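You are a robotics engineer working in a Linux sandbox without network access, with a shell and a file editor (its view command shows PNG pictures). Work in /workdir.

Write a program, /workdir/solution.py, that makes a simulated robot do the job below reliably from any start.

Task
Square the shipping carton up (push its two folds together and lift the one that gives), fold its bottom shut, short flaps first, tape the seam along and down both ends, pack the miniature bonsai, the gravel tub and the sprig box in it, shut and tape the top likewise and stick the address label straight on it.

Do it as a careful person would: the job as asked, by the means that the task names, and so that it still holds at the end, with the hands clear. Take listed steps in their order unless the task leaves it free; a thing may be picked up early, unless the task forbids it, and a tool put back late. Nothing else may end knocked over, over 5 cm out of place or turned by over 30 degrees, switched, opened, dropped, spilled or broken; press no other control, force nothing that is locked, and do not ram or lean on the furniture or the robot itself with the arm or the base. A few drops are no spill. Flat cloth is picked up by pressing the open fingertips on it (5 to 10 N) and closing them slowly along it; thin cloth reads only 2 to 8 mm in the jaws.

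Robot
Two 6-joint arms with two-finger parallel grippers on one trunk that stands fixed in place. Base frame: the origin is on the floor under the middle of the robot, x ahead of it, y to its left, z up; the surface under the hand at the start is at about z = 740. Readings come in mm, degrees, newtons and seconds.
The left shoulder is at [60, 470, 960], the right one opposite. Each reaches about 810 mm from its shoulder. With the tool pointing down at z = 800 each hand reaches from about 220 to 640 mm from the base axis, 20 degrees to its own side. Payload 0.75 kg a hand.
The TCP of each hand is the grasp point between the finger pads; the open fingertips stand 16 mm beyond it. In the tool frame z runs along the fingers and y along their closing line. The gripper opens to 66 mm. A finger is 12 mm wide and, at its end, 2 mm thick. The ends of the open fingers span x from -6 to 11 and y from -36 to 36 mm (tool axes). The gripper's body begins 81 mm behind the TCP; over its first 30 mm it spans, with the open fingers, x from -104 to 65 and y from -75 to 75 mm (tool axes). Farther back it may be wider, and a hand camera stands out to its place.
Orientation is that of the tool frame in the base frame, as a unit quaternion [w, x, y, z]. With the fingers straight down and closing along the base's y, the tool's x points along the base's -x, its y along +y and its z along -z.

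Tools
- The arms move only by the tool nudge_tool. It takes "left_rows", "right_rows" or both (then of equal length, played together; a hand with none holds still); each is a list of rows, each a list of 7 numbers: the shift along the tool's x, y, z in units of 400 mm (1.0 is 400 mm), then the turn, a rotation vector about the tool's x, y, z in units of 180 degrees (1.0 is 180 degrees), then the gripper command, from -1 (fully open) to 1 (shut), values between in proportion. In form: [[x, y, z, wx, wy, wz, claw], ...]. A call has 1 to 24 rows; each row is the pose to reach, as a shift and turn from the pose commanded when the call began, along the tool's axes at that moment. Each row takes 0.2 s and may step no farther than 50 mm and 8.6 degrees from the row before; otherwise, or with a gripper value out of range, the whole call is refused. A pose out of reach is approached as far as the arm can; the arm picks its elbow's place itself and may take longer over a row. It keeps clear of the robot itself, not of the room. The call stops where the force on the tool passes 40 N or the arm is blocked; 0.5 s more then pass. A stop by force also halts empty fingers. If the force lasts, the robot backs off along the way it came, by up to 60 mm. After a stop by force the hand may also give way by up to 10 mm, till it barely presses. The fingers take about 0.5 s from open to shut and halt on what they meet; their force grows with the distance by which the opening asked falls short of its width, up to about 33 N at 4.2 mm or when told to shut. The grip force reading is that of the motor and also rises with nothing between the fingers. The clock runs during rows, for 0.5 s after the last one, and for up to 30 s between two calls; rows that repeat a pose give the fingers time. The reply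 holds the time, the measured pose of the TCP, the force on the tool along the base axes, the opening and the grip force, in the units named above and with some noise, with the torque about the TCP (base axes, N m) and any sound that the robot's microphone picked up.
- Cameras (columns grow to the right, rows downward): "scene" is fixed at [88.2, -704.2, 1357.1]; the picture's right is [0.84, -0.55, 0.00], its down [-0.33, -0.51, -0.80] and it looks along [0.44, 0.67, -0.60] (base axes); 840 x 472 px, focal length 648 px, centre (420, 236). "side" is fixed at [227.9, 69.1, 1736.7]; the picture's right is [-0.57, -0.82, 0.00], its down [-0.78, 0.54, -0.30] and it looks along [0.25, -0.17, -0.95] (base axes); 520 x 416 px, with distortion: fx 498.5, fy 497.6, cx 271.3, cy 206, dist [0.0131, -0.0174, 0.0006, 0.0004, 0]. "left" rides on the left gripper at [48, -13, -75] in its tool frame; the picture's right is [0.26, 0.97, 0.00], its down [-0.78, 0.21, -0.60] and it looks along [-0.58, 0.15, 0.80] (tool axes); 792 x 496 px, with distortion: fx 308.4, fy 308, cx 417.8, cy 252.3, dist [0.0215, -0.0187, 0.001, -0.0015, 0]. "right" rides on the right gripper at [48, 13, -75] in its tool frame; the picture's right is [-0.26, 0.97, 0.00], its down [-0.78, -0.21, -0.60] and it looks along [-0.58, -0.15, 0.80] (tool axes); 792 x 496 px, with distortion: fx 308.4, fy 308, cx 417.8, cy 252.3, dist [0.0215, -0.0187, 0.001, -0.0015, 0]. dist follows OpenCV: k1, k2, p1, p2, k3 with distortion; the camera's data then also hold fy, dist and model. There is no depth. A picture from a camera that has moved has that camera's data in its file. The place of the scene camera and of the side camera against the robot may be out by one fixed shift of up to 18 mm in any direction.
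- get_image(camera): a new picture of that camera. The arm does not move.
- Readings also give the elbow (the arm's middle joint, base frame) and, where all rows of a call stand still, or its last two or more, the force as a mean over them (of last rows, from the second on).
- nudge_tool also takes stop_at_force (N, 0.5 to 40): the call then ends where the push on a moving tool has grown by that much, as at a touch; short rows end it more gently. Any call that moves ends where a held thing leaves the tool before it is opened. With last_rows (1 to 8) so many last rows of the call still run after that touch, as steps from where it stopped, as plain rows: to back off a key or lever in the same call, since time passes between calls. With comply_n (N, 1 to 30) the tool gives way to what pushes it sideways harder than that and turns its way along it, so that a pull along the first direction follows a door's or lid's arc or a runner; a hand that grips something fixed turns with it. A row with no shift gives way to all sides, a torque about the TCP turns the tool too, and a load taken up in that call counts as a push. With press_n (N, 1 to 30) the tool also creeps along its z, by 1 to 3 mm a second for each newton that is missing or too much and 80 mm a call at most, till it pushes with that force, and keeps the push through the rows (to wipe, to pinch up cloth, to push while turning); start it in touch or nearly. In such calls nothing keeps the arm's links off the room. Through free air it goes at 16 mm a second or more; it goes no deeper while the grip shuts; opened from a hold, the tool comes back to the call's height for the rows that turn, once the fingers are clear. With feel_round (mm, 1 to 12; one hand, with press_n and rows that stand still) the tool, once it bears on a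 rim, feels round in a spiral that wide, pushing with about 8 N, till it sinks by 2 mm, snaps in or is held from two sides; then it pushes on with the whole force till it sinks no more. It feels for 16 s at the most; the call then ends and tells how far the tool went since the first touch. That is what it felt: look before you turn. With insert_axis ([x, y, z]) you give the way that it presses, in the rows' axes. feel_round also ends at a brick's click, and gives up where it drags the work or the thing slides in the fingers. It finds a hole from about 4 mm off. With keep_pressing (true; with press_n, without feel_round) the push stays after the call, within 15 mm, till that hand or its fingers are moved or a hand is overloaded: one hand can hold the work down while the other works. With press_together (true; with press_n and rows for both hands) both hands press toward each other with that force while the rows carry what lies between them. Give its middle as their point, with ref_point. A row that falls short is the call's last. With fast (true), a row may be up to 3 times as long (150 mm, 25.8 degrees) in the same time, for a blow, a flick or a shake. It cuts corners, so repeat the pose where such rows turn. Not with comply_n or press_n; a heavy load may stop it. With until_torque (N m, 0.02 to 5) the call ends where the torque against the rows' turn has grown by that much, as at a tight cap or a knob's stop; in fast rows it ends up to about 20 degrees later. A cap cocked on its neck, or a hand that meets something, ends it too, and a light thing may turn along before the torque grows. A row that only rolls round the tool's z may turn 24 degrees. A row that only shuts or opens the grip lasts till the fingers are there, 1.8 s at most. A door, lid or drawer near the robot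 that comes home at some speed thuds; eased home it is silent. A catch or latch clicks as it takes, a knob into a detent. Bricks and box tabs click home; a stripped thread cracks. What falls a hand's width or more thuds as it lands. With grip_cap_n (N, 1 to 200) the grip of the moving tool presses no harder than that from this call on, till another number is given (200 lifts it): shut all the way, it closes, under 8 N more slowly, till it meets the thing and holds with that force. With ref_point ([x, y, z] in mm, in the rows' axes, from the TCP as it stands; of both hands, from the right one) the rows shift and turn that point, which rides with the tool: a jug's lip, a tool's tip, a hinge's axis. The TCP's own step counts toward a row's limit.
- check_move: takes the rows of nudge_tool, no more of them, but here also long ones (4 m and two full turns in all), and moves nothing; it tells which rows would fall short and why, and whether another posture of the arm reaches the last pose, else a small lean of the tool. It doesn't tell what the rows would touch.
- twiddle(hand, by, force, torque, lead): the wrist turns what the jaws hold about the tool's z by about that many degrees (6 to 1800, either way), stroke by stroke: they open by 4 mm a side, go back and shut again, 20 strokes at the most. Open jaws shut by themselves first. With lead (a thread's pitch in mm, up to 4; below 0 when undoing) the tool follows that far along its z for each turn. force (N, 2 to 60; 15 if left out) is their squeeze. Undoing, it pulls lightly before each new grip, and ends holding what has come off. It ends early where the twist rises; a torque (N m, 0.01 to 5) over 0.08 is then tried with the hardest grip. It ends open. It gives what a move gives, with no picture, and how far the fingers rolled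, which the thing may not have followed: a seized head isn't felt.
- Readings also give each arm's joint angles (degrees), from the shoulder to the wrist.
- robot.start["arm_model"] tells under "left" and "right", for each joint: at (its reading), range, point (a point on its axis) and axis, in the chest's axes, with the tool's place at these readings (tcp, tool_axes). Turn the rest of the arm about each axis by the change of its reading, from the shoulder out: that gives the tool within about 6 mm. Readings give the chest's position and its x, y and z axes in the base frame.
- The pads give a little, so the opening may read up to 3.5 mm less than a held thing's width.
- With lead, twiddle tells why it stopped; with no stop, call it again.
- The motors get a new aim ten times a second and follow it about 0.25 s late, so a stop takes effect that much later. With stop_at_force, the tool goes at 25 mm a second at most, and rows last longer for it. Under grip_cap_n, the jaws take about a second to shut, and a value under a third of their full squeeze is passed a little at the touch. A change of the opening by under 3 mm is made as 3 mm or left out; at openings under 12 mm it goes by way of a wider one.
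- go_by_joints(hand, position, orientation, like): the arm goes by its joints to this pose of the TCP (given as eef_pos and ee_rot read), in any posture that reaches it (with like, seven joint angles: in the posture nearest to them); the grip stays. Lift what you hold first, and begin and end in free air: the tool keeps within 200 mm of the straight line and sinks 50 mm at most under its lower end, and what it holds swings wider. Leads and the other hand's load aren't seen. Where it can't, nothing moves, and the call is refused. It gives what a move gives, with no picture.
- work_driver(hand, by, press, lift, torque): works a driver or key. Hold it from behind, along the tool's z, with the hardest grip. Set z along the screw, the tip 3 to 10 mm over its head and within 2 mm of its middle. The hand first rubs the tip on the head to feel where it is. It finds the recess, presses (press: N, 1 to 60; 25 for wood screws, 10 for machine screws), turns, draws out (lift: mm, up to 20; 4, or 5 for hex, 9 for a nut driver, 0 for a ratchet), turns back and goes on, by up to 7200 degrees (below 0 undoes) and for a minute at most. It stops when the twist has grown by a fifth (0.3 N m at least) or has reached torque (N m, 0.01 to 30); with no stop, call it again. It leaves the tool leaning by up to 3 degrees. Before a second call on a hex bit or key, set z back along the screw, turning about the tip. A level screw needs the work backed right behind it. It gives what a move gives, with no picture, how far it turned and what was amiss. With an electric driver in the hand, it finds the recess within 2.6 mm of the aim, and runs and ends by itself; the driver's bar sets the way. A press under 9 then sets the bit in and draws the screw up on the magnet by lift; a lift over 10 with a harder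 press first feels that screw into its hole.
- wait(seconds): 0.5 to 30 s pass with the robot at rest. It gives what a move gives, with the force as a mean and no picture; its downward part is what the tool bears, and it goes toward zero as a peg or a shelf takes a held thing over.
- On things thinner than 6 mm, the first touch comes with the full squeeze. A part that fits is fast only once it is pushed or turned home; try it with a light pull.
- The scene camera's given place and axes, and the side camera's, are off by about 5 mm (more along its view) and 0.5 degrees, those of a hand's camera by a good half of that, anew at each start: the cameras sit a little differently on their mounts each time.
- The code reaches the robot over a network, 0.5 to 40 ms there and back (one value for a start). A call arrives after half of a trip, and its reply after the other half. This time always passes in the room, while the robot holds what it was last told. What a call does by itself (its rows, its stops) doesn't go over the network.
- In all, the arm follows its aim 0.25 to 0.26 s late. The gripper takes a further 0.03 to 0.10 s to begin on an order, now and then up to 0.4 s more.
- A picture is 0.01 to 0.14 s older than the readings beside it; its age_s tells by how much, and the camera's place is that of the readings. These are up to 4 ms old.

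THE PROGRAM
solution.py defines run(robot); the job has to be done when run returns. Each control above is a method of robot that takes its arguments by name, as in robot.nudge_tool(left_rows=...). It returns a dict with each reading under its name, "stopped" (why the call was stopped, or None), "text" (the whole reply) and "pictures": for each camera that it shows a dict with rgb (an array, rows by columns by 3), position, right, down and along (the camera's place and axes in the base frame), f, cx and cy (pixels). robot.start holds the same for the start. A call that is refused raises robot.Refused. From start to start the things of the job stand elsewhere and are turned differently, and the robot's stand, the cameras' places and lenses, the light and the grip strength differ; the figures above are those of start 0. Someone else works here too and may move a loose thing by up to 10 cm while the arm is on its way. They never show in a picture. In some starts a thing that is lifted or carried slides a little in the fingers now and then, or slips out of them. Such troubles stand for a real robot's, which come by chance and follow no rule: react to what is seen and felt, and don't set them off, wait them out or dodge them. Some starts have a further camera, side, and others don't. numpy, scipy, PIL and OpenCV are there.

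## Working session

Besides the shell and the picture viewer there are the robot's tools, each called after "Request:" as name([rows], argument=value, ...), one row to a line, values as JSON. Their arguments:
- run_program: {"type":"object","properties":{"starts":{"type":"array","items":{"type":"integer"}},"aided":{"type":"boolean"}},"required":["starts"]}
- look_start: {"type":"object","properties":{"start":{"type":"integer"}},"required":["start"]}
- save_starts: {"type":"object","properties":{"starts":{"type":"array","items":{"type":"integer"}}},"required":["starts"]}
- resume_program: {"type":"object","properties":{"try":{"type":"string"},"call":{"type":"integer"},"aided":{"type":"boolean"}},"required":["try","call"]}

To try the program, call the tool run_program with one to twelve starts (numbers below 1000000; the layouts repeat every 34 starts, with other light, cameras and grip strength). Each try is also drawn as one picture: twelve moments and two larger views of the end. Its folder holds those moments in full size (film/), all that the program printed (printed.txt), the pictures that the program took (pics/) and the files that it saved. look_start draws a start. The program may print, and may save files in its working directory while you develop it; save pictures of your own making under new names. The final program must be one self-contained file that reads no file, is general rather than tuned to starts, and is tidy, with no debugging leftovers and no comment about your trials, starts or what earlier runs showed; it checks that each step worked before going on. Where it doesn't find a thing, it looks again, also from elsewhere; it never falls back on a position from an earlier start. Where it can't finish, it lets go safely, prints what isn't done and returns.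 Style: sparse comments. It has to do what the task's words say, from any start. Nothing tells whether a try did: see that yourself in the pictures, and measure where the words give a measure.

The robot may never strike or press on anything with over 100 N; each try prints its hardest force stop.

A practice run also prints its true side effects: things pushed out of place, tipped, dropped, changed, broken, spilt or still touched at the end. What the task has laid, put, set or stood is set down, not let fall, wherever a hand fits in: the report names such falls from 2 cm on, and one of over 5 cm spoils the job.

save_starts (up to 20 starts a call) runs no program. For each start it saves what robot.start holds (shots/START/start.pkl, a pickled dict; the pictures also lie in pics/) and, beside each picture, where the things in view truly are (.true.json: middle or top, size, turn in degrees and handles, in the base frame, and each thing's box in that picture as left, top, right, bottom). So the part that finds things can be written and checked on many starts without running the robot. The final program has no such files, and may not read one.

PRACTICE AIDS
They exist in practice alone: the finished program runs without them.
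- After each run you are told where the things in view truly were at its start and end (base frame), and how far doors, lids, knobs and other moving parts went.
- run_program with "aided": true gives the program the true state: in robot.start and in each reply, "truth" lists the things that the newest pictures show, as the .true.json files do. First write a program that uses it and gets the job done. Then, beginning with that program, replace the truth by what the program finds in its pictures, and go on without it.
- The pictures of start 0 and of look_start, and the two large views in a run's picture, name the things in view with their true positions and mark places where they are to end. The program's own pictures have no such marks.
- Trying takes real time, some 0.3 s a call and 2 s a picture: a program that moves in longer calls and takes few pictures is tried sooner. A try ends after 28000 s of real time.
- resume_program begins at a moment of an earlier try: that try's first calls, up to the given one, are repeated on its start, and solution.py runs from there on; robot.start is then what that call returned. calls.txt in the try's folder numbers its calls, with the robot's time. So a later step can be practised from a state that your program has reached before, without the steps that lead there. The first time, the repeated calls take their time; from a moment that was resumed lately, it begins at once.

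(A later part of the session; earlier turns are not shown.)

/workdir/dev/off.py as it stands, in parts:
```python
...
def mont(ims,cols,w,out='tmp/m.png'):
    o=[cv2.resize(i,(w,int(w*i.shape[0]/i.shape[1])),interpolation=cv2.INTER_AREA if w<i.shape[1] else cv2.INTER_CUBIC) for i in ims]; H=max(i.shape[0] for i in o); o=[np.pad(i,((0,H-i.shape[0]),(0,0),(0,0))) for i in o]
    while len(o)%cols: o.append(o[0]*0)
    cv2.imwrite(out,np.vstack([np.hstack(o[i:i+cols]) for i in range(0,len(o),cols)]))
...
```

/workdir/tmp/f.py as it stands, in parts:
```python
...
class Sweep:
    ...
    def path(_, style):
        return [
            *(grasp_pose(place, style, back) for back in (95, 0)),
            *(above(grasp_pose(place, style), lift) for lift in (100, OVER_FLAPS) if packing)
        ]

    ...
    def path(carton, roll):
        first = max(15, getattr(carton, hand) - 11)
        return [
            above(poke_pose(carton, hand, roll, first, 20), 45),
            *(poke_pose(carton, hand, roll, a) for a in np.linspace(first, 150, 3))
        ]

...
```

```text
truly, parts that move: shipping carton left bottom flap turns from 90 (shut) to 0 (open) degrees: 0 at the start, 0 to 141.2 on the way, 89.7 at the end; shipping carton left wall turns from 90 (shut) to 0 (open) degrees: 2 at the start, 2 to 134.4 on the way, 89.3 at the end; shipping carton front bottom flap turns from 90 (shut) to 0 (open) degrees: 0 at the start, -4.3 to 90.3 on the way, 90 at the end; shipping carton left top flap turns from 90 (shut) to 0 (open) degrees: 0 at the start, 0 to 141.1 on the way, 90 at the end; shipping carton front top flap turns from 90 (shut) to 0 (open) degrees: 0 at the start, -44.8 to 90.3 on the way, 90.3 at the end; shipping carton back bottom flap turns from 90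 (shut) to 0 (open) degrees: 0 at the start, -6 to 90.3 on the way, 90 at the end; shipping carton back wall turns from 90 (shut) to 0 (open) degrees: 178 at the start, 45.6 to 178 on the way, 90.7 at the end; shipping carton right bottom flap turns from 90 (shut) to 0 (open) degrees: -0 at the start, -3.4 to 141.3 on the way, 89.7 at the end
Trouble in the step "put the tape gun back again": stopped in row 5 (right hand): the held thing left the tool; the commanded pose is now the measured one
The carton is packed, taped and labelled.

start 297: the program ran to its end; ended at 1336 s after 1090 calls; force stops 0; side effects: none; picture: runs/143_start297/film.png
truly, at the start (base frame, mm): shipping carton middle [444.0, -36.0, 742.0], turned -66.0 degrees; miniature bonsai middle [597.0, 117.0, 783.0], turned -108.0 degrees; shipping carton inside top [399.0, -56.0, 818.0], turned -66.0 degrees; gravel tub middle [386.0, 292.0, 771.0], turned 151.0 degrees; sprig box middle [349.0, 172.0, 757.0], turned -178.0 degrees; address label middle [587.0, 261.0, 815.0], turned -111.0 degrees; shipping carton front bottom flap middle [358.0, -74.0, 742.0], turned to 0.0 degrees (shut 90.0, open 0.0); shipping carton left bottom flap middle [348.0, -40.0, 748.0], turned to 0.0 degrees (shut 90.0, open 0.0); shipping carton back bottom flap middle [419.0, -211.0, 751.0], turned to 0.0 degrees (shut 90.0, open 0.0); shipping carton left wall middle [430.0, -4.0, 748.0], turned to 2.0 degrees (shut 90.0, open 0.0); shipping carton right bottom flap middle [437.0, -241.0, 744.0], turned to -0.0 degrees (shut 90.0, open 0.0); shipping carton back wall middle [505.0, -173.0, 751.0], turned to 178.0 degrees (shut 90.0, open 0.0); shipping carton right wall middle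 [520.0, -205.0, 744.0], turned to 2.0 degrees (shut 90.0, open 0.0); shipping carton left top flap middle [512.0, 33.0, 748.0], turned to 0.0 degrees (shut 90.0, open 0.0); shipping carton front top flap middle [530.0, 3.0, 742.0], turned to 0.0 degrees (shut 90.0, open 0.0); shipping carton back top flap middle [591.0, -134.0, 751.0], turned to 0.0 degrees (shut 90.0, open 0.0)
truly, at the end (base frame, mm): shipping carton middle [437.0, -121.0, 797.0], turned -49.0 degrees; miniature bonsai middle [391.0, -181.0, 788.0], turned 5.0 degrees; gravel tub middle [434.0, -229.0, 778.0], turned -57.0 degrees; address label middle [362.0, -183.0, 855.0], turned -140.0 degrees; shipping carton right top flap middle [427.0, -228.0, 849.0], turned to 90.0 degrees (shut 90.0, open 0.0); shipping carton back top flap middle [350.0, -197.0, 853.0], turned to 90.3 degrees (shut 90.0, open 0.0); red tape gun middle [457.0, -452.0, 769.0], turned 9.0 degrees; shipping carton back wall middle [321.0, -222.0, 797.0], turned to 90.5 degrees (shut 90.0, open 0.0); shipping carton right wall middle [452.0, -257.0, 797.0], turned to 89.5 degrees (shut 90.0, open 0.0); shipping carton front top flap middle [408.0, -146.0, 853.0], turned to 90.2 degrees (shut 90.0, open 0.0); shipping carton left top flap middle [331.0, -116.0, 849.0], turned to 90.0 degrees (shut 90.0, open 0.0); shipping carton back bottom flap middle [350.0, -197.0, 742.0], turned to 90.0 degrees (shut 90.0, open 0.0); shipping carton front bottom flap middle [408.0, -146.0, 742.0], turned to 90.0 degrees (shut 90.0, open 0.0); shipping carton left wall middle [306.0, -87.0, 797.0], turned to 89.5 degrees (shut 90.0, open 0.0); shipping carton left bottom flap middle [331.0, -116.0, 745.0], turned to 89.7 degrees (shut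 90.0, open 0.0); label feeder middle [611.0, 252.0, 777.0], turned -111.0 degrees
truly, parts that move: shipping carton front bottom flap turns from 90 (shut) to 0 (open) degrees: 0 at the start, -3.1 to 90.3 on the way, 90 at the end; shipping carton left bottom flap turns from 90 (shut) to 0 (open) degrees: 0 at the start, 0 to 141.3 on the way, 89.7 at the end; shipping carton back bottom flap turns from 90 (shut) to 0 (open) degrees: 0 at the start, -7 to 90.3 on the way, 90 at the end; shipping carton left wall turns from 90 (shut) to 0 (open) degrees: 2 at the start, 2 to 135 on the way, 89.5 at the end; shipping carton right bottom flap turns from 90 (shut) to 0 (open) degrees: -0 at the start, -0.6 to 140.9 on the way, 89.7 at the end; shipping carton back wall turns from 90 (shut) to 0 (open) degrees: 178 at the start, 45 to 178 on the way, 90.5 at the end; shipping carton right wall turns from 90 (shut) to 0 (open) degrees: 2 at the start, 2 to 135 on the way, 89.5 at the end; shipping carton left top flap turns from 90 (shut) to 0 (open) degrees: 0 at the start, 0 to 141.3 on the way, 90 at the end
Trouble in the step "pack the sprig box": the sprig box has slipped out
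The carton is packed, taped and labelled.

start 300: the program ran to its end; ended at 1432 s after 1155 calls; force stops 0; side effects: none; picture: runs/143_start300/film.png
truly, at the start (base frame, mm): shipping carton middle [397.0, -230.0, 742.0], turned -93.0 degrees; miniature bonsai middle [422.0, -22.0, 783.0], turned 123.0 degrees; shipping carton inside top [347.0, -227.0, 818.0], turned -93.0 degrees; gravel tub middle [349.0, 168.0, 771.0], turned 180.0 degrees; sprig box middle [312.0, 10.0, 757.0], turned -19.0 degrees; address label middle [589.0, 32.0, 815.0], turned -102.0 degrees; shipping carton left bottom flap middle [309.0, -190.0, 748.0], turned to 0.0 degrees (shut 90.0, open 0.0); shipping carton front bottom flap middle [303.0, -225.0, 742.0], turned to 0.0 degrees (shut 90.0, open 0.0); shipping carton left wall middle [399.0, -195.0, 748.0], turned to 2.0 degrees (shut 90.0, open 0.0); shipping carton back bottom flap middle [296.0, -375.0, 751.0], turned to 0.0 degrees (shut 90.0, open 0.0); shipping carton back wall middle [390.0, -379.0, 751.0], turned to 178.0 degrees (shut 90.0, open 0.0); shipping carton left top flap middle [488.0, -199.0, 748.0], turned to 0.0 degrees (shut 90.0, open 0.0); shipping carton front top flap middle [491.0, -234.0, 742.0], turned to 0.0 degrees (shut 90.0, open 0.0); shipping carton right bottom flap middle [298.0, -410.0, 744.0], turned to -0.0 degrees (shut 90.0, open 0.0); shipping carton right wall middle [388.0, -415.0, 744.0], turned to 2.0 degrees (shut 90.0, open 0.0); shipping carton back top flap middle [483.0, -384.0, 751.0], turned to 0.0 degrees (shut 90.0, open 0.0)
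truly, at the end (base frame, mm): shipping carton middle [426.0, -126.0, 797.0], turned -49.0 degrees; miniature bonsai middle [381.0, -186.0, 788.0], turned -51.0 degrees; shipping carton inside top [369.0, -176.0, 748.0], turned -49.0 degrees; gravel tub middle [426.0, -234.0, 778.0], turned -4.0 degrees; sprig box middle [330.0, -131.0, 765.0], turned -50.0 degrees; address label middle [353.0, -189.0, 855.0], turned -139.0 degrees; shipping carton right top flap middle [418.0, -232.0, 849.0], turned to 89.9 degrees (shut 90.0, open 0.0); shipping carton back top flap middle [341.0, -203.0, 853.0], turned to 90.3 degrees (shut 90.0, open 0.0); shipping carton back wall middle [312.0, -228.0, 797.0], turned to 90.6 degrees (shut 90.0, open 0.0); shipping carton right wall middle [443.0, -261.0, 797.0], turned to 89.4 degrees (shut 90.0, open 0.0); shipping carton front top flap middle [398.0, -151.0, 853.0], turned to 90.2 degrees (shut 90.0, open 0.0); shipping carton left top flap middle [321.0, -122.0, 849.0], turned to 89.9 degrees (shut 90.0, open 0.0); shipping carton back bottom flap middle [341.0, -203.0, 742.0], turned to 90.0 degrees (shut 90.0, open 0.0); shipping carton front bottom flap middle [398.0, -151.0, 742.0], turned to 90.0 degrees (shut 90.0, open 0.0); shipping carton left wall middle [295.0, -93.0, 797.0], turned to 89.4 degrees (shut 90.0, open 0.0); shipping carton left bottom flap middle [321.0, -122.0, 745.0], turned to 89.7 degrees (shut 90.0, open 0.0)
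truly, parts that move: shipping carton left bottom flap turns from 90 (shut) to 0 (open) degrees: 0 at the start, 0 to 141.6 on the way, 89.7 at the end; shipping carton front bottom flap turns from 90 (shut) to 0 (open) degrees: 0 at the start, -4.9 to 90.3 on the way, 90 at the end; shipping carton left wall turns from 90 (shut) to 0 (open) degrees: 2 at the start, 2 to 135 on the way, 89.4 at the end; shipping carton back bottom flap turns from 90 (shut) to 0 (open) degrees: 0 at the start, -6.2 to 90.3 on the way, 90 at the end; shipping carton back wall turns from 90 (shut) to 0 (open) degrees: 178 at the start, 45 to 178 on the way, 90.6 at the end; shipping carton left top flap turns from 90 (shut) to 0 (open) degrees: 0 at the start, 0 to 141.1 on the way, 89.9 at the end; shipping carton front top flap turns from 90 (shut) to 0 (open) degrees: 0 at the start, -45 to 90.3 on the way, 90.2 at the end; shipping carton right bottom flap turns from 90 (shut) to 0 (open) degrees: -0 at the start, -0.2 to 141.1 on the way, 89.7 at the end
Trouble in the step "make room for the carton": the gravel tub has slipped out
Trouble in the step "pack the sprig box": stopped in row 6 (left hand): the held thing left the tool; the commanded pose is now the measured one
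The carton is packed, taped and labelled.

start 301: the program ran to its end; ended at 1301 s after 1068 calls; force stops 0; side effects: none; picture: runs/143_start301/film.png
truly, at the start (base frame, mm): shipping carton middle [416.0, -97.0, 742.0], turned -96.0 degrees; miniature bonsai middle [385.0, 78.0, 783.0], turned -136.0 degrees; shipping carton inside top [367.0, -93.0, 818.0], turned -96.0 degrees; gravel tub middle [288.0, 58.0, 771.0], turned 5.0 degrees; sprig box middle [320.0, 242.0, 757.0], turned 75.0 degrees; address label middle [555.0, 220.0, 815.0], turned -90.0 degrees; shipping carton left bottom flap middle [330.0, -54.0, 748.0], turned to 0.0 degrees (shut 90.0, open 0.0); shipping carton front bottom flap middle [323.0, -88.0, 742.0], turned to 0.0 degrees (shut 90.0, open 0.0); shipping carton back bottom flap middle [308.0, -237.0, 751.0], turned to 0.0 degrees (shut 90.0, open 0.0); shipping carton right bottom flap middle [308.0, -273.0, 744.0], turned to -0.0 degrees (shut 90.0, open 0.0); shipping carton left wall middle [419.0, -62.0, 748.0], turned to 2.0 degrees (shut 90.0, open 0.0); shipping carton back wall middle [401.0, -247.0, 751.0], turned to 178.0 degrees (shut 90.0, open 0.0); label feeder middle [581.0, 220.0, 777.0], turned -90.0 degrees; shipping carton right wall middle [398.0, -282.0, 744.0], turned to 2.0 degrees (shut 90.0, open 0.0); shipping carton left top flap middle [509.0, -71.0, 748.0], turned to 0.0 degrees (shut 90.0, open 0.0); shipping carton front top flap middle [509.0, -107.0, 742.0], turned to 0.0 degrees (shut 90.0, open 0.0)
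truly, at the end (base frame, mm): shipping carton middle [433.0, -123.0, 797.0], turned -50.0 degrees; shipping carton inside top [374.0, -172.0, 748.0], turned -50.0 degrees; gravel tub middle [427.0, -234.0, 778.0], turned -174.0 degrees; sprig box middle [333.0, -129.0, 765.0], turned -52.0 degrees; address label middle [355.0, -187.0, 855.0], turned -140.0 degrees; shipping carton right top flap middle [422.0, -229.0, 849.0], turned to 90.0 degrees (shut 90.0, open 0.0); shipping carton back top flap middle [345.0, -198.0, 853.0], turned to 90.3 degrees (shut 90.0, open 0.0); shipping carton back wall middle [316.0, -223.0, 797.0], turned to 90.5 degrees (shut 90.0, open 0.0); red tape gun middle [466.0, -455.0, 769.0], turned 11.0 degrees; shipping carton right wall middle [446.0, -259.0, 797.0], turned to 89.5 degrees (shut 90.0, open 0.0); shipping carton front top flap middle [404.0, -148.0, 853.0], turned to 90.2 degrees (shut 90.0, open 0.0); shipping carton left top flap middle [327.0, -116.0, 849.0], turned to 90.0 degrees (shut 90.0, open 0.0); shipping carton back bottom flap middle [345.0, -198.0, 742.0], turned to 90.0 degrees (shut 90.0, open 0.0); label feeder middle [581.0, 220.0, 777.0], turned -90.0 degrees; shipping carton front bottom flap middle [404.0, -148.0, 742.0], turned to 90.0 degrees (shut 90.0, open 0.0); shipping carton left wall middle [302.0, -87.0, 797.0], turned to 89.5 degrees (shut 90.0, open 0.0)
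truly, parts that move: shipping carton left bottom flap turns from 90 (shut) to 0 (open) degrees: 0 at the start, 0 to 141.3 on the way, 89.7 at the end; shipping carton front bottom flap turns from 90 (shut) to 0 (open) degrees: 0 at the start, -3.3 to 90.3 on the way, 90 at the end; shipping carton back bottom flap turns from 90 (shut) to 0 (open) degrees: 0 at the start, -5.6 to 90.3 on the way, 90 at the end; shipping carton right bottom flap turns from 90 (shut) to 0 (open) degrees: -0 at the start, -0.1 to 140.9 on the way, 89.7 at the end; shipping carton left wall turns from 90 (shut) to 0 (open) degrees: 2 at the start, 2 to 133.8 on the way, 89.5 at the end; shipping carton back wall turns from 90 (shut) to 0 (open) degrees: 178 at the start, 46.2 to 178 on the way, 90.5 at the end; shipping carton right wall turns from 90 (shut) to 0 (open) degrees: 2 at the start, 2 to 133.8 on the way, 89.5 at the end; shipping carton left top flap turns from 90 (shut) to 0 (open) degrees: 0 at the start, 0 to 141.3 on the way, 90 at the end
The carton is packed, taped and labelled.

start 302: the program ran to its end; ended at 1295 s after 1050 calls; force stops 0; side effects: none; picture: runs/143_start302/film.png
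truly, at the start (base frame, mm): shipping carton middle [472.0, -110.0, 742.0], turned -62.0 degrees; miniature bonsai middle [386.0, 195.0, 783.0], turned -148.0 degrees; shipping carton inside top [428.0, -133.0, 818.0], turned -62.0 degrees; gravel tub middle [453.0, 99.0, 771.0], turned -15.0 degrees; sprig box middle [310.0, -11.0, 757.0], turned -109.0 degrees; address label middle [574.0, 124.0, 815.0], turned -118.0 degrees; shipping carton left bottom flap middle [376.0, -121.0, 748.0], turned to 0.0 degrees (shut 90.0, open 0.0); shipping carton front bottom flap middle [389.0, -154.0, 742.0], turned to 0.0 degrees (shut 90.0, open 0.0); shipping carton left wall middle [455.0, -79.0, 748.0], turned to 2.0 degrees (shut 90.0, open 0.0); label feeder middle [597.0, 112.0, 777.0], turned -118.0 degrees; shipping carton back bottom flap middle [460.0, -286.0, 751.0], turned to 0.0 degrees (shut 90.0, open 0.0); shipping carton left top flap middle [534.0, -36.0, 748.0], turned to 0.0 degrees (shut 90.0, open 0.0); shipping carton right bottom flap middle [480.0, -315.0, 744.0], turned to -0.0 degrees (shut 90.0, open 0.0); shipping carton back wall middle [543.0, -242.0, 751.0], turned to 178.0 degrees (shut 90.0, open 0.0); shipping carton front top flap middle [554.0, -65.0, 742.0], turned to 0.0 degrees (shut 90.0, open 0.0); shipping carton back top flap middle [625.0, -197.0, 751.0], turned to 0.0 degrees (shut 90.0, open 0.0)
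truly, at the end (base frame, mm): miniature bonsai middle [383.0, -177.0, 788.0], turned 21.0 degrees; gravel tub middle [427.0, -228.0, 778.0], turned 77.0 degrees; sprig box middle [331.0, -123.0, 765.0], turned 129.0 degrees; address label middle [356.0, -180.0, 855.0], turned -140.0 degrees; shipping carton right top flap middle [422.0, -226.0, 849.0], turned to 90.0 degrees (shut 90.0, open 0.0); shipping carton back top flap middle [345.0, -195.0, 853.0], turned to 90.3 degrees (shut 90.0, open 0.0); shipping carton back wall middle [316.0, -220.0, 797.0], turned to 90.6 degrees (shut 90.0, open 0.0); shipping carton right wall middle [447.0, -255.0, 797.0], turned to 89.4 degrees (shut 90.0, open 0.0); shipping carton front top flap middle [403.0, -144.0, 853.0], turned to 90.2 degrees (shut 90.0, open 0.0); shipping carton left top flap middle [327.0, -114.0, 849.0], turned to 90.0 degrees (shut 90.0, open 0.0); red tape gun middle [521.0, -566.0, 769.0], turned 32.0 degrees; shipping carton back bottom flap middle [345.0, -195.0, 742.0], turned to 90.0 degrees (shut 90.0, open 0.0); shipping carton left wall middle [302.0, -85.0, 797.0], turned to 89.4 degrees (shut 90.0, open 0.0); shipping carton left bottom flap middle [327.0, -114.0, 745.0], turned to 89.7 degrees (shut 90.0, open 0.0)
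truly, parts that move: shipping carton left bottom flap turns from 90 (shut) to 0 (open) degrees: 0 at the start, -1 to 141.3 on the way, 89.7 at the end; shipping carton front bottom flap turns from 90 (shut) to 0 (open) degrees: 0 at the start, -5 to 90.3 on the way, 90 at the end; shipping carton left wall turns from 90 (shut) to 0 (open) degrees: 2 at the start, 2 to 134.6 on the way, 89.4 at the end; shipping carton back bottom flap turns from 90 (shut) to 0 (open) degrees: 0 at the start, -7 to 90.3 on the way, 90 at the end; shipping carton left top flap turns from 90 (shut) to 0 (open) degrees: 0 at the start, 0 to 141.7 on the way, 90 at the end; shipping carton right bottom flap turns from 90 (shut) to 0 (open) degrees: -0 at the start, -2.2 to 141.6 on the way, 89.7 at the end; shipping carton back wall turns from 90 (shut) to 0 (open) degrees: 178 at the start, 45.4 to 178 on the way, 90.6 at the end; shipping carton front top flap turns from 90 (shut) to 0 (open) degrees: 0 at the start, -45.8 to 90.3 on the way, 90.2 at the end
The carton is packed, taped and labelled.

start 303: the program ran to its end; ended at 1415 s after 1228 calls; force stops 0; side effects: none; picture: runs/143_start303/film.png
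truly, at the start (base frame, mm): shipping carton middle [509.0, -148.0, 742.0], turned -102.0 degrees; miniature bonsai middle [559.0, 266.0, 783.0], turned 58.0 degrees; shipping carton inside top [460.0, -138.0, 818.0], turned -102.0 degrees; gravel tub middle [400.0, 53.0, 771.0], turned 128.0 degrees; sprig box middle [517.0, 74.0, 757.0], turned -148.0 degrees; address label middle [674.0, 162.0, 815.0], turned -81.0 degrees; shipping carton front bottom flap middle [417.0, -128.0, 742.0], turned to 0.0 degrees (shut 90.0, open 0.0); shipping carton left bottom flap middle [428.0, -95.0, 748.0], turned to 0.0 degrees (shut 90.0, open 0.0); shipping carton back bottom flap middle [386.0, -275.0, 751.0], turned to 0.0 degrees (shut 90.0, open 0.0); shipping carton left wall middle [516.0, -114.0, 748.0], turned to 2.0 degrees (shut 90.0, open 0.0); shipping carton back wall middle [478.0, -295.0, 751.0], turned to 178.0 degrees (shut 90.0, open 0.0); shipping carton left top flap middle [604.0, -132.0, 748.0], turned to 0.0 degrees (shut 90.0, open 0.0); shipping carton front top flap middle [601.0, -168.0, 742.0], turned to 0.0 degrees (shut 90.0, open 0.0); shipping carton back top flap middle [570.0, -314.0, 751.0], turned to 0.0 degrees (shut 90.0, open 0.0)
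truly, at the end (base frame, mm): shipping carton middle [394.0, -215.0, 871.0], turned -44.0 degrees; miniature bonsai middle [556.0, 383.0, 783.0], turned 69.0 degrees; shipping carton inside top [447.0, -159.0, 921.0], turned -44.0 degrees; gravel tub middle [394.0, 412.0, 771.0], turned 169.0 degrees; sprig box middle [444.0, 313.0, 757.0], turned -130.0 degrees; address label middle [674.0, 162.0, 815.0], turned -81.0 degrees; shipping carton front bottom flap middle [420.0, -187.0, 927.0], turned to 90.3 degrees (shut 90.0, open 0.0); shipping carton left bottom flap middle [394.0, -111.0, 923.0], turned to 90.0 degrees (shut 90.0, open 0.0); shipping carton front top flap middle [394.0, -214.0, 778.0], turned to 0.8 degrees (shut 90.0, open 0.0); shipping carton back bottom flap middle [477.0, -135.0, 927.0], turned to 90.3 degrees (shut 90.0, open 0.0); shipping carton right top flap middle [529.0, -238.0, 782.0], turned to 0.3 degrees (shut 90.0, open 0.0); shipping carton left wall middle [368.0, -84.0, 871.0], turned to 87.7 degrees (shut 90.0, open 0.0); shipping carton back wall middle [504.0, -107.0, 871.0], turned to 92.3 degrees (shut 90.0, open 0.0); red tape gun middle [597.0, -515.0, 769.0], turned 4.0 degrees; shipping carton left top flap middle [368.0, -84.0, 782.0], turned to 0.3 degrees (shut 90.0, open 0.0); shipping carton back top flap middle [504.0, -107.0, 778.0], turned to -0.9 degrees (shut 90.0, open 0.0)
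truly, parts that move: shipping carton front bottom flap turns from 90 (shut) to 0 (open) degrees: 0 at the start, -3.5 to 90.3 on the way, 90.3 at the end; shipping carton left bottom flap turns from 90 (shut) to 0 (open) degrees: 0 at the start, -1.4 to 141.1 on the way, 90 at the end; shipping carton back bottom flap turns from 90 (shut) to 0 (open) degrees: 0 at the start, -4.3 to 90.3 on the way, 90.3 at the end; shipping carton left wall turns from 90 (shut) to 0 (open) degrees: 2 at the start, 2 to 133.1 on the way, 87.7 at the end; shipping carton back wall turns from 90 (shut) to 0 (open) degrees: 178 at the start, 46.9 to 178 on the way, 92.3 at the end; shipping carton left top flap turns from 90 (shut) to 0 (open) degrees: 0 at the start, 0 to 0.4 on the way, 0.3 at the end; shipping carton front top flap turns from 90 (shut) to 0 (open) degrees: 0 at the start, 0 to 2.5 on the way, 0.8 at the end; shipping carton back top flap turns from 90 (shut) to 0 (open) degrees: 0 at the start, -2.6 to 4.4 on the way, -0.9 at the end
Trouble in the step "tape the bottom": the tape did not take
Trouble in the step "tape the bottom": the right hand cannot reach [ 606. -362. 1114.]
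Trouble in the step "tape the bottom": the right hand cannot reach [ 610. -359. 1113.]
Trouble in the step "tape the bottom": the tape did not take
Trouble in the step "tape the bottom": the carton has slid out of reach
Trouble in the step "tape the bottom": the tape did not take
Not done: tape the bottom, put the tape gun back, turn the carton over, spread the top flaps, pack the sprig box, pack the gravel tub, pack the bonsai, fold the top flaps, tape the top, put the tape gun back again, stick the label on

start 304: the program ran to its end; ended at 1375 s after 1084 calls; force stops 0; side effects: none; picture: runs/143_start304/film.png
truly, at the start (base frame, mm): shipping carton middle [544.0, -192.0, 742.0], turned -82.0 degrees; miniature bonsai middle [324.0, -3.0, 783.0], turned -133.0 degrees; shipping carton inside top [494.0, -199.0, 818.0], turned -82.0 degrees; gravel tub middle [474.0, 196.0, 771.0], turned -79.0 degrees; sprig box middle [419.0, 4.0, 757.0], turned 110.0 degrees; address label middle [578.0, 82.0, 815.0], turned -74.0 degrees; shipping carton left bottom flap middle [450.0, -169.0, 748.0], turned to 0.0 degrees (shut 90.0, open 0.0); shipping carton front bottom flap middle [451.0, -205.0, 742.0], turned to 0.0 degrees (shut 90.0, open 0.0); shipping carton left wall middle [539.0, -157.0, 748.0], turned to 2.0 degrees (shut 90.0, open 0.0); shipping carton back bottom flap middle [471.0, -353.0, 751.0], turned to 0.0 degrees (shut 90.0, open 0.0); shipping carton right bottom flap middle [480.0, -387.0, 744.0], turned to -0.0 degrees (shut 90.0, open 0.0); shipping carton back wall middle [564.0, -340.0, 751.0], turned to 178.0 degrees (shut 90.0, open 0.0); shipping carton left top flap middle [628.0, -145.0, 748.0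], turned to 0.0 degrees (shut 90.0, open 0.0); shipping carton right wall middle [569.0, -375.0, 744.0], turned to 2.0 degrees (shut 90.0, open 0.0); shipping carton front top flap middle [637.0, -179.0, 742.0], turned to 0.0 degrees (shut 90.0, open 0.0); label feeder middle [603.0, 89.0, 777.0], turned -74.0 degrees
truly, at the end (base frame, mm): shipping carton middle [439.0, -123.0, 797.0], turned -49.0 degrees; miniature bonsai middle [393.0, -183.0, 788.0], turned 47.0 degrees; shipping carton inside top [381.0, -173.0, 748.0], turned -49.0 degrees; gravel tub middle [435.0, -231.0, 778.0], turned -18.0 degrees; sprig box middle [339.0, -127.0, 765.0], turned -51.0 degrees; address label middle [364.0, -186.0, 855.0], turned -140.0 degrees; shipping carton right top flap middle [429.0, -230.0, 849.0], turned to 90.0 degrees (shut 90.0, open 0.0); shipping carton back top flap middle [352.0, -199.0, 853.0], turned to 90.3 degrees (shut 90.0, open 0.0); shipping carton back wall middle [323.0, -224.0, 797.0], turned to 90.6 degrees (shut 90.0, open 0.0); shipping carton right wall middle [454.0, -259.0, 797.0], turned to 89.4 degrees (shut 90.0, open 0.0); shipping carton front top flap middle [410.0, -148.0, 853.0], turned to 90.2 degrees (shut 90.0, open 0.0); shipping carton left top flap middle [334.0, -118.0, 849.0], turned to 90.0 degrees (shut 90.0, open 0.0); red tape gun middle [505.0, -596.0, 769.0], turned 35.0 degrees; shipping carton back bottom flap middle [352.0, -199.0, 742.0], turned to 90.0 degrees (shut 90.0, open 0.0); shipping carton front bottom flap middle [410.0, -148.0, 742.0], turned to 90.0 degrees (shut 90.0, open 0.0); shipping carton left wall middle [309.0, -89.0, 797.0], turned to 89.4 degrees (shut 90.0, open 0.0)
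truly, parts that move: shipping carton left bottom flap turns from 90 (shut) to 0 (open) degrees: 0 at the start, 0 to 141.2 on the way, 89.7 at the end; shipping carton front bottom flap turns from 90 (shut) to 0 (open) degrees: 0 at the start, -3.9 to 90.3 on the way, 90 at the end; shipping carton left wall turns from 90 (shut) to 0 (open) degrees: 2 at the start, 2 to 134.7 on the way, 89.4 at the end; shipping carton back bottom flap turns from 90 (shut) to 0 (open) degrees: 0 at the start, -6.1 to 90.3 on the way, 90 at the end; shipping carton right bottom flap turns from 90 (shut) to 0 (open) degrees: -0 at the start, -1.5 to 140.6 on the way, 89.7 at the end; shipping carton back wall turns from 90 (shut) to 0 (open) degrees: 178 at the start, 45.3 to 178 on the way, 90.6 at the end; shipping carton left top flap turns from 90 (shut) to 0 (open) degrees: 0 at the start, 0 to 141 on the way, 90 at the end; shipping carton right wall turns from 90 (shut) to 0 (open) degrees: 2 at the start, 2 to 134.7 on the way, 89.4 at the end
Trouble in the step "make room for the carton": the gravel tub has slipped out
The carton is packed, taped and labelled.

start 305: the program ran to its end; ended at 1275 s after 1014 calls; force stops 0; side effects: none; picture: runs/143_start305/film.png
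truly, at the start (base frame, mm): shipping carton middle [495.0, -99.0, 742.0], turned -96.0 degrees; miniature bonsai middle [438.0, 100.0, 783.0], turned 51.0 degrees; shipping carton inside top [446.0, -94.0, 818.0], turned -96.0 degrees; gravel tub middle [361.0, 270.0, 771.0], turned -2.0 degrees; sprig box middle [332.0, 74.0, 757.0], turned -133.0 degrees; address label middle [558.0, 158.0, 815.0], turned -83.0 degrees; shipping carton left bottom flap middle [409.0, -55.0, 748.0], turned to 0.0 degrees (shut 90.0, open 0.0); shipping carton front bottom flap middle [402.0, -89.0, 742.0], turned to 0.0 degrees (shut 90.0, open 0.0); shipping carton back bottom flap middle [386.0, -238.0, 751.0], turned to 0.0 degrees (shut 90.0, open 0.0); shipping carton left wall middle [499.0, -64.0, 748.0], turned to 2.0 degrees (shut 90.0, open 0.0); label feeder middle [584.0, 161.0, 777.0], turned -83.0 degrees; shipping carton right bottom flap middle [387.0, -274.0, 744.0], turned to -0.0 degrees (shut 90.0, open 0.0); shipping carton back wall middle [480.0, -248.0, 751.0], turned to 178.0 degrees (shut 90.0, open 0.0); shipping carton right wall middle [476.0, -283.0, 744.0], turned to 2.0 degrees (shut 90.0, open 0.0); shipping carton left top flap middle [588.0, -73.0, 748.0], turned to 0.0 degrees (shut 90.0, open 0.0); shipping carton front top flap middle [589.0, -108.0, 742.0], turned to 0.0 degrees (shut 90.0, open 0.0)
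truly, at the end (base frame, mm): shipping carton middle [441.0, -113.0, 797.0], turned -48.0 degrees; miniature bonsai middle [395.0, -174.0, 788.0], turned -138.0 degrees; gravel tub middle [440.0, -220.0, 778.0], turned 154.0 degrees; sprig box middle [342.0, -121.0, 765.0], turned 131.0 degrees; address label middle [367.0, -178.0, 855.0], turned -138.0 degrees; shipping carton right top flap middle [434.0, -220.0, 849.0], turned to 90.0 degrees (shut 90.0, open 0.0); shipping carton back top flap middle [356.0, -192.0, 853.0], turned to 90.3 degrees (shut 90.0, open 0.0); shipping carton back wall middle [328.0, -218.0, 797.0], turned to 90.6 degrees (shut 90.0, open 0.0); shipping carton right wall middle [460.0, -248.0, 797.0], turned to 89.4 degrees (shut 90.0, open 0.0); red tape gun middle [485.0, -488.0, 769.0], turned 25.0 degrees; shipping carton front top flap middle [413.0, -139.0, 853.0], turned to 90.2 degrees (shut 90.0, open 0.0); shipping carton left top flap middle [335.0, -111.0, 849.0], turned to 90.0 degrees (shut 90.0, open 0.0); shipping carton back bottom flap middle [356.0, -192.0, 742.0], turned to 90.0 degrees (shut 90.0, open 0.0); shipping carton left wall middle [309.0, -83.0, 797.0], turned to 89.4 degrees (shut 90.0, open 0.0); shipping carton front bottom flap middle [413.0, -139.0, 742.0], turned to 90.0 degrees (shut 90.0, open 0.0); shipping carton left bottom flap middle [335.0, -111.0, 745.0], turned to 89.7 degrees (shut 90.0, open 0.0)
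truly, parts that move: shipping carton left bottom flap turns from 90 (shut) to 0 (open) degrees: 0 at the start, 0 to 140.9 on the way, 89.7 at the end; shipping carton front bottom flap turns from 90 (shut) to 0 (open) degrees: 0 at the start, -1.1 to 90.3 on the way, 90 at the end; shipping carton back bottom flap turns from 90 (shut) to 0 (open) degrees: 0 at the start, -5.6 to 90.3 on the way, 90 at the end; shipping carton left wall turns from 90 (shut) to 0 (open) degrees: 2 at the start, 2 to 132.5 on the way, 89.4 at the end; shipping carton right bottom flap turns from 90 (shut) to 0 (open) degrees: -0 at the start, -2.9 to 120.1 on the way, 89.7 at the end; shipping carton back wall turns from 90 (shut) to 0 (open) degrees: 178 at the start, 47.5 to 178 on the way, 90.6 at the end; shipping carton right wall turns from 90 (shut) to 0 (open) degrees: 2 at the start, 2 to 132.5 on the way, 89.4 at the end; shipping carton left top flap turns from 90 (shut) to 0 (open) degrees: 0 at the start, 0 to 141.4 on the way, 90 at the end
The carton is packed, taped and labelled.

start 306: the program ran to its end; ended at 1246 s after 1029 calls; force stops 0; side effects: none; picture: runs/143_start306/film.png
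truly, at the start (base frame, mm): shipping carton middle [378.0, -83.0, 742.0], turned -62.0 degrees; miniature bonsai middle [362.0, 198.0, 783.0], turned 145.0 degrees; shipping carton inside top [334.0, -106.0, 818.0], turned -62.0 degrees; gravel tub middle [288.0, 105.0, 771.0], turned -175.0 degrees; sprig box middle [497.0, 205.0, 757.0], turned 128.0 degrees; address label middle [607.0, 208.0, 815.0], turned -89.0 degrees; shipping carton left bottom flap middle [282.0, -94.0, 748.0], turned to 0.0 degrees (shut 90.0, open 0.0); shipping carton front bottom flap middle [295.0, -127.0, 742.0], turned to 0.0 degrees (shut 90.0, open 0.0); shipping carton left wall middle [361.0, -52.0, 748.0], turned to 2.0 degrees (shut 90.0, open 0.0); shipping carton back bottom flap middle [364.0, -260.0, 751.0], turned to 0.0 degrees (shut 90.0, open 0.0); shipping carton back wall middle [447.0, -216.0, 751.0], turned to 178.0 degrees (shut 90.0, open 0.0); shipping carton left top flap middle [441.0, -10.0, 748.0], turned to 0.0 degrees (shut 90.0, open 0.0); shipping carton front top flap middle [461.0, -40.0, 742.0], turned to 0.0 degrees (shut 90.0, open 0.0); shipping carton right bottom flap middle [384.0, -289.0, 744.0], turned to -0.0 degrees (shut 90.0, open 0.0); shipping carton right wall middle [464.0, -247.0, 744.0], turned to 2.0 degrees (shut 90.0, open 0.0); shipping carton back top flap middle [530.0, -172.0, 751.0], turned to 0.0 degrees (shut 90.0, open 0.0)
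truly, at the end (base frame, mm): miniature bonsai middle [393.0, -182.0, 788.0], turned -47.0 degrees; gravel tub middle [433.0, -229.0, 778.0], turned 18.0 degrees; sprig box middle [338.0, -127.0, 765.0], turned 128.0 degrees; address label middle [366.0, -185.0, 855.0], turned -139.0 degrees; shipping carton right top flap middle [428.0, -227.0, 849.0], turned to 90.0 degrees (shut 90.0, open 0.0); shipping carton back top flap middle [351.0, -197.0, 853.0], turned to 90.3 degrees (shut 90.0, open 0.0); shipping carton back wall middle [323.0, -222.0, 797.0], turned to 90.6 degrees (shut 90.0, open 0.0); shipping carton right wall middle [453.0, -256.0, 797.0], turned to 89.4 degrees (shut 90.0, open 0.0); shipping carton front top flap middle [409.0, -145.0, 853.0], turned to 90.2 degrees (shut 90.0, open 0.0); shipping carton left top flap middle [332.0, -116.0, 849.0], turned to 90.0 degrees (shut 90.0, open 0.0); red tape gun middle [557.0, -474.0, 769.0], turned 10.0 degrees; shipping carton back bottom flap middle [351.0, -197.0, 742.0], turned to 90.0 degrees (shut 90.0, open 0.0); shipping carton front bottom flap middle [409.0, -145.0, 742.0], turned to 90.0 degrees (shut 90.0, open 0.0); shipping carton left wall middle [306.0, -87.0, 797.0], turned to 89.4 degrees (shut 90.0, open 0.0); shipping carton left bottom flap middle [332.0, -116.0, 745.0], turned to 89.7 degrees (shut 90.0, open 0.0); label feeder middle [633.0, 208.0, 777.0], turned -89.0 degrees
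truly, parts that move: shipping carton left bottom flap turns from 90 (shut) to 0 (open) degrees: 0 at the start, 0 to 141.5 on the way, 89.7 at the end; shipping carton front bottom flap turns from 90 (shut) to 0 (open) degrees: 0 at the start, -3.3 to 90.3 on the way, 90 at the end; shipping carton left wall turns from 90 (shut) to 0 (open) degrees: 2 at the start, 2 to 135 on the way, 89.4 at the end; shipping carton back bottom flap turns from 90 (shut) to 0 (open) degrees: 0 at the start, -5.9 to 90.3 on the way, 90 at the end; shipping carton back wall turns from 90 (shut) to 0 (open) degrees: 178 at the start, 45 to 178 on the way, 90.6 at the end; shipping carton left top flap turns from 90 (shut) to 0 (open) degrees: 0 at the start, 0 to 141.3 on the way, 90 at the end; shipping carton front top flap turns from 90 (shut) to 0 (open) degrees: 0 at the start, -44.4 to 90.3 on the way, 90.2 at the end; shipping carton right bottom flap turns from 90 (shut) to 0 (open) degrees: -0 at the start, -0.1 to 141.2 on the way, 89.8 at the end
The carton is packed, taped and labelled.

start 307: the program ran to its end; ended at 1361 s after 1132 calls; force stops 0; side effects: none; picture: runs/143_start307/film.png
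truly, at the start (base frame, mm): shipping carton middle [423.0, -92.0, 742.0], turned -95.0 degrees; miniature bonsai middle [360.0, 124.0, 783.0], turned -84.0 degrees; shipping carton inside top [374.0, -88.0, 818.0], turned -95.0 degrees; gravel tub middle [374.0, 203.0, 771.0], turned 100.0 degrees; sprig box middle [256.0, 223.0, 757.0], turned -92.0 degrees; address label middle [505.0, 170.0, 815.0], turned -90.0 degrees; shipping carton left bottom flap middle [337.0, -49.0, 748.0], turned to 0.0 degrees (shut 90.0, open 0.0); shipping carton front bottom flap middle [330.0, -84.0, 742.0], turned to 0.0 degrees (shut 90.0, open 0.0); shipping carton left wall middle [426.0, -57.0, 748.0], turned to 2.0 degrees (shut 90.0, open 0.0); shipping carton back bottom flap middle [316.0, -233.0, 751.0], turned to 0.0 degrees (shut 90.0, open 0.0); shipping carton back wall middle [410.0, -241.0, 751.0], turned to 178.0 degrees (shut 90.0, open 0.0); shipping carton left top flap middle [516.0, -65.0, 748.0], turned to 0.0 degrees (shut 90.0, open 0.0); shipping carton front top flap middle [516.0, -100.0, 742.0], turned to 0.0 degrees (shut 90.0, open 0.0); shipping carton right bottom flap middle [317.0, -268.0, 744.0], turned to -0.0 degrees (shut 90.0, open 0.0); shipping carton right wall middle [407.0, -277.0, 744.0], turned to 2.0 degrees (shut 90.0, open 0.0); label feeder middle [531.0, 170.0, 777.0], turned -90.0 degrees
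truly, at the end (base frame, mm): miniature bonsai middle [390.0, -186.0, 788.0], turned 99.0 degrees; gravel tub middle [433.0, -235.0, 778.0], turned -96.0 degrees; sprig box middle [339.0, -133.0, 765.0], turned -50.0 degrees; address label middle [366.0, -189.0, 855.0], turned -137.0 degrees; shipping carton right top flap middle [428.0, -232.0, 849.0], turned to 89.9 degrees (shut 90.0, open 0.0); shipping carton back top flap middle [351.0, -203.0, 853.0], turned to 90.2 degrees (shut 90.0, open 0.0); red tape gun middle [417.0, -505.0, 769.0], turned 10.0 degrees; shipping carton back wall middle [322.0, -229.0, 797.0], turned to 90.5 degrees (shut 90.0, open 0.0); shipping carton right wall middle [454.0, -260.0, 797.0], turned to 89.5 degrees (shut 90.0, open 0.0); shipping carton front top flap middle [408.0, -151.0, 853.0], turned to 90.2 degrees (shut 90.0, open 0.0); shipping carton left top flap middle [330.0, -122.0, 849.0], turned to 89.9 degrees (shut 90.0, open 0.0); shipping carton back bottom flap middle [351.0, -203.0, 742.0], turned to 90.0 degrees (shut 90.0, open 0.0); shipping carton left wall middle [304.0, -94.0, 797.0], turned to 89.5 degrees (shut 90.0, open 0.0); shipping carton front bottom flap middle [408.0, -151.0, 742.0], turned to 90.0 degrees (shut 90.0, open 0.0); label feeder middle [531.0, 170.0, 777.0], turned -90.0 degrees; shipping carton left bottom flap middle [330.0, -122.0, 745.0], turned to 89.7 degrees (shut 90.0, open 0.0)
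truly, parts that move: shipping carton left bottom flap turns from 90 (shut) to 0 (open) degrees: 0 at the start, 0 to 141.4 on the way, 89.7 at the end; shipping carton front bottom flap turns from 90 (shut) to 0 (open) degrees: 0 at the start, -4.4 to 90.3 on the way, 90 at the end; shipping carton left wall turns from 90 (shut) to 0 (open) degrees: 2 at the start, 2 to 134.1 on the way, 89.5 at the end; shipping carton back bottom flap turns from 90 (shut) to 0 (open) degrees: 0 at the start, -6.8 to 90.3 on the way, 90 at the end; shipping carton back wall turns from 90 (shut) to 0 (open) degrees: 178 at the start, 45.9 to 178 on the way, 90.5 at the end; shipping carton left top flap turns from 90 (shut) to 0 (open) degrees: 0 at the start, 0 to 141.2 on the way, 89.9 at the end; shipping carton front top flap turns from 90 (shut) to 0 (open) degrees: 0 at the start, -44.9 to 90.3 on the way, 90.2 at the end; shipping carton right bottom flap turns from 90 (shut) to 0 (open) degrees: -0 at the start, -1.9 to 140.8 on the way, 89.7 at the end
The carton is packed, taped and labelled.
```

```bash
cd /workdir; awk '$2>430 && $2<760' runs/143_start303/calls.txt | grep -n image | wc -l; ls runs/143_start303/pics | grep png | awk -F_ '$1>360 && $1<720' | sed 's/.png//; s/_right/r/; s/_left/l/; s/_scene/s/' | tr '\n' ' '; sed -n 75,125p src/g_flaps.py
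```

```text
71
365s 366l 367r 388s 389l 390r 393r 394s 404r 408r 412r 418r 427r 440r 443r 445r 447r 451r 481r 495r 501r 520r 523r 525r 527r 529r 531r 533r 535r 545r 548r 550r 552r 554r 556r 558r 560r 581r 582s 585s 587l 590r 593l 596r 601s 602l 603r 614s 615l 616r 619s 620l 621r 638s 639l 640r 643r 644s 651r 667r 668s 671s 673l 676r 679l 682r 686s 687l 688r 703s 704l 705r 708r 709s 714r     name=max(('front','back'),key=lambda name:crease_move(name,goal).best(rig,rig.carton)[0])
    free_flap(rig,name,pinch_flap(rig,name,goal),getattr(rig.carton,name))
def crease(rig,name,goal=None):
    """Bends a long flap inward until it stays half shut; first it may carry the carton by that flap."""
    for attempt in range(3):
        roll=pinch_flap(rig,name,None if attempt else goal); carton,left=rig.carton,rig['left']; angles=np.linspace(getattr(carton,name),70+4*attempt,4)
        def arc(start,end): return {'left':[crease_pose(carton,name,roll,a) for a in np.linspace(start,end,7)[1:]]}
        for start,end in zip(angles,angles[1:]): left.exert(-UP*8,cross(carton.wall(name)[1],UP)*(.6-.46*sin(end))); rig.play(arc(start,end))
        DBG_LOOK('creased'); rig.wait(15); left.exert(); rig.play(arc(end,40))
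        if free_flap(rig,name,roll,40)>BENT: return
    raise Trouble(f'the {name} flap does not stay bent')
def hold_pose(carton,height):
    """The left hand's fingers lying along the seam, their undersides on the edges of the long flaps."""
    R=orient(carton.head,15)
    return carton.at(-100,0,55.7+height)+R[:,2]*48-R[:,0]*25,R
def press_pose(carton,u,v,turn,down,up=0.):
    R=orient(carton.head+turn,down)
    return by_tip(carton.at(u,v,carton.TOP+1+up)-R[:,0]*6,R)
ASIDE=(-78,58,-56,48)
HOLD_MOVE=Move('left',lambda carton,_:[*(hold_pose(carton,height) for height in(100,50,0)),press_pose(carton,-55,0,0,45),press_pose(carton,*ASIDE)],gap=66)
def hold_shut(rig):
    """Gathers both long flaps under the left hand's fingers and keeps them down."""
    carton,_=approach(rig,HOLD_MOVE); left=rig['left']; force=0.
    rig.move('left',*hold_pose(carton,75)); rig.settle('left'); rig.move('left',*hold_pose(carton,53),step=8); left.held='carton'
    for _ in range(18):
        p,R=left.pose; height=(p-R[:,2]*48+R[:,0]*25-carton.mid)[2]-55.7; force=np.clip(force+left.miss[2]/left.give(UP),0,22); DBG('hold',height,force,MISS('left'))
        if height<5 or height<11 and force>9: break
        left.exert(-UP*force); gap=max(20,2*(69-np.sqrt(carton.FLAP**2-min(height,70)**2)))
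        if gap<left.gap-3: rig.play({'left':[(*left.aim,width) for width in(*np.arange(left.gap,gap,-10)[1:],gap,gap)]})
        if height<43 and left.gap: rig.grip(['left'],0,2)
        rig.play({'left':[hold_pose(carton,height-t*(7 if left.gap else 12)) for t in(.5,1)]})
    else: raise Trouble('the long flaps did not go down')
    left.exert(-UP*np.clip(force,6,10))
    for down,gap in((19,24),(45,30)): rig.move('left',*press_pose(carton,-55,0,0,down),gap)
    expect(rig,carton.but(left=90,right=90,front=90,back=90)); track(rig,('right',))
```

View /workdir/runs/143_start303/film.png

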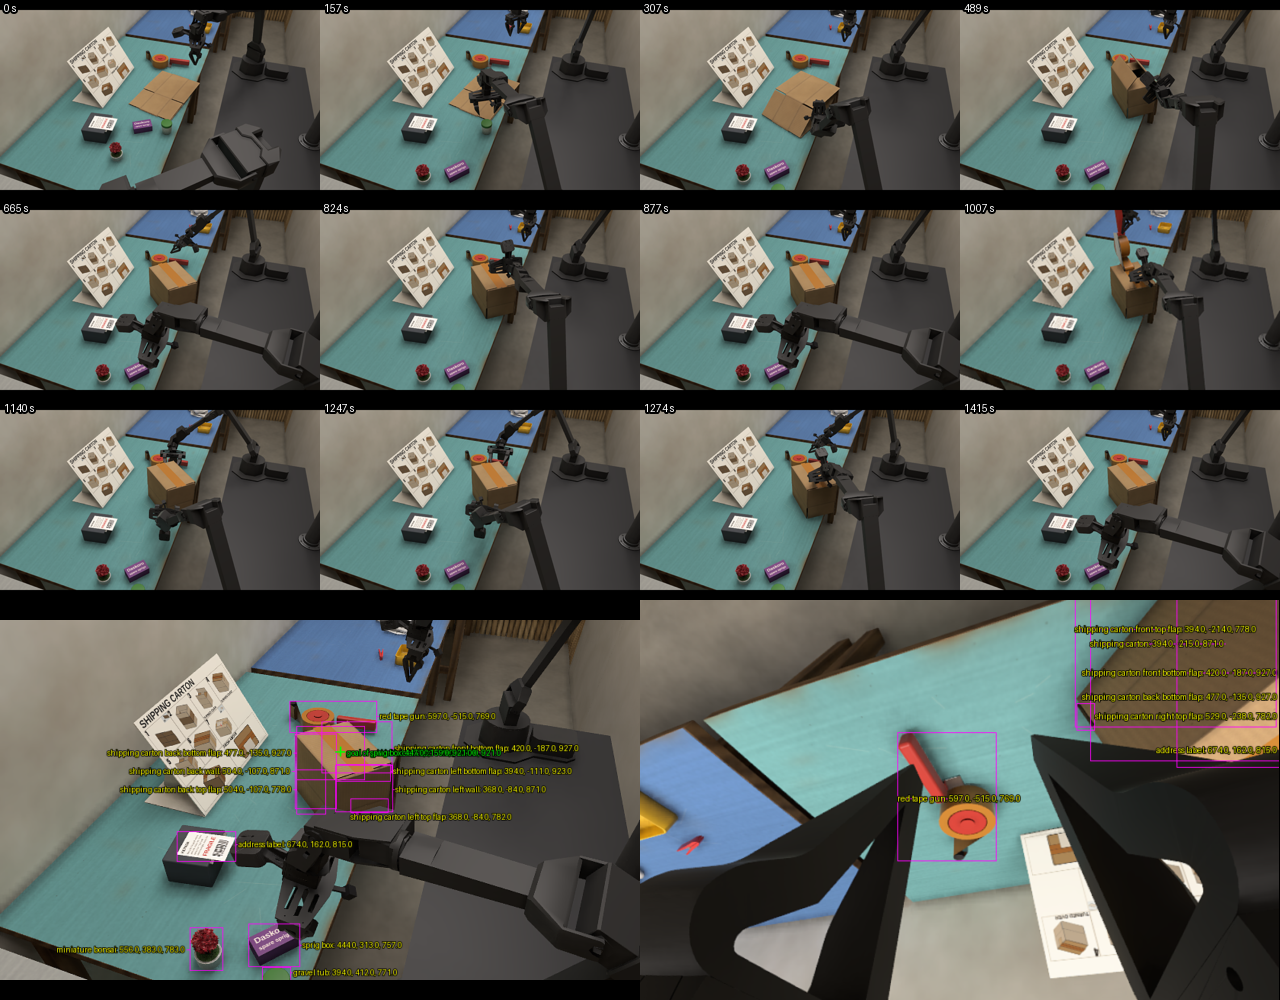

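```bash
cd /workdir; python3 - <<'E'
import sys,glob; sys.path.insert(0,'/workdir/dev')
from off import *
d='/workdir/runs/143_start303/pics/'
mont([cv2.imread(glob.glob(d+f'{k}_*.png')[0]) for k in(394,501,520,523,529,535,545,554,560,582,587,593)],3,520)
E
```

```text
(no output)
```

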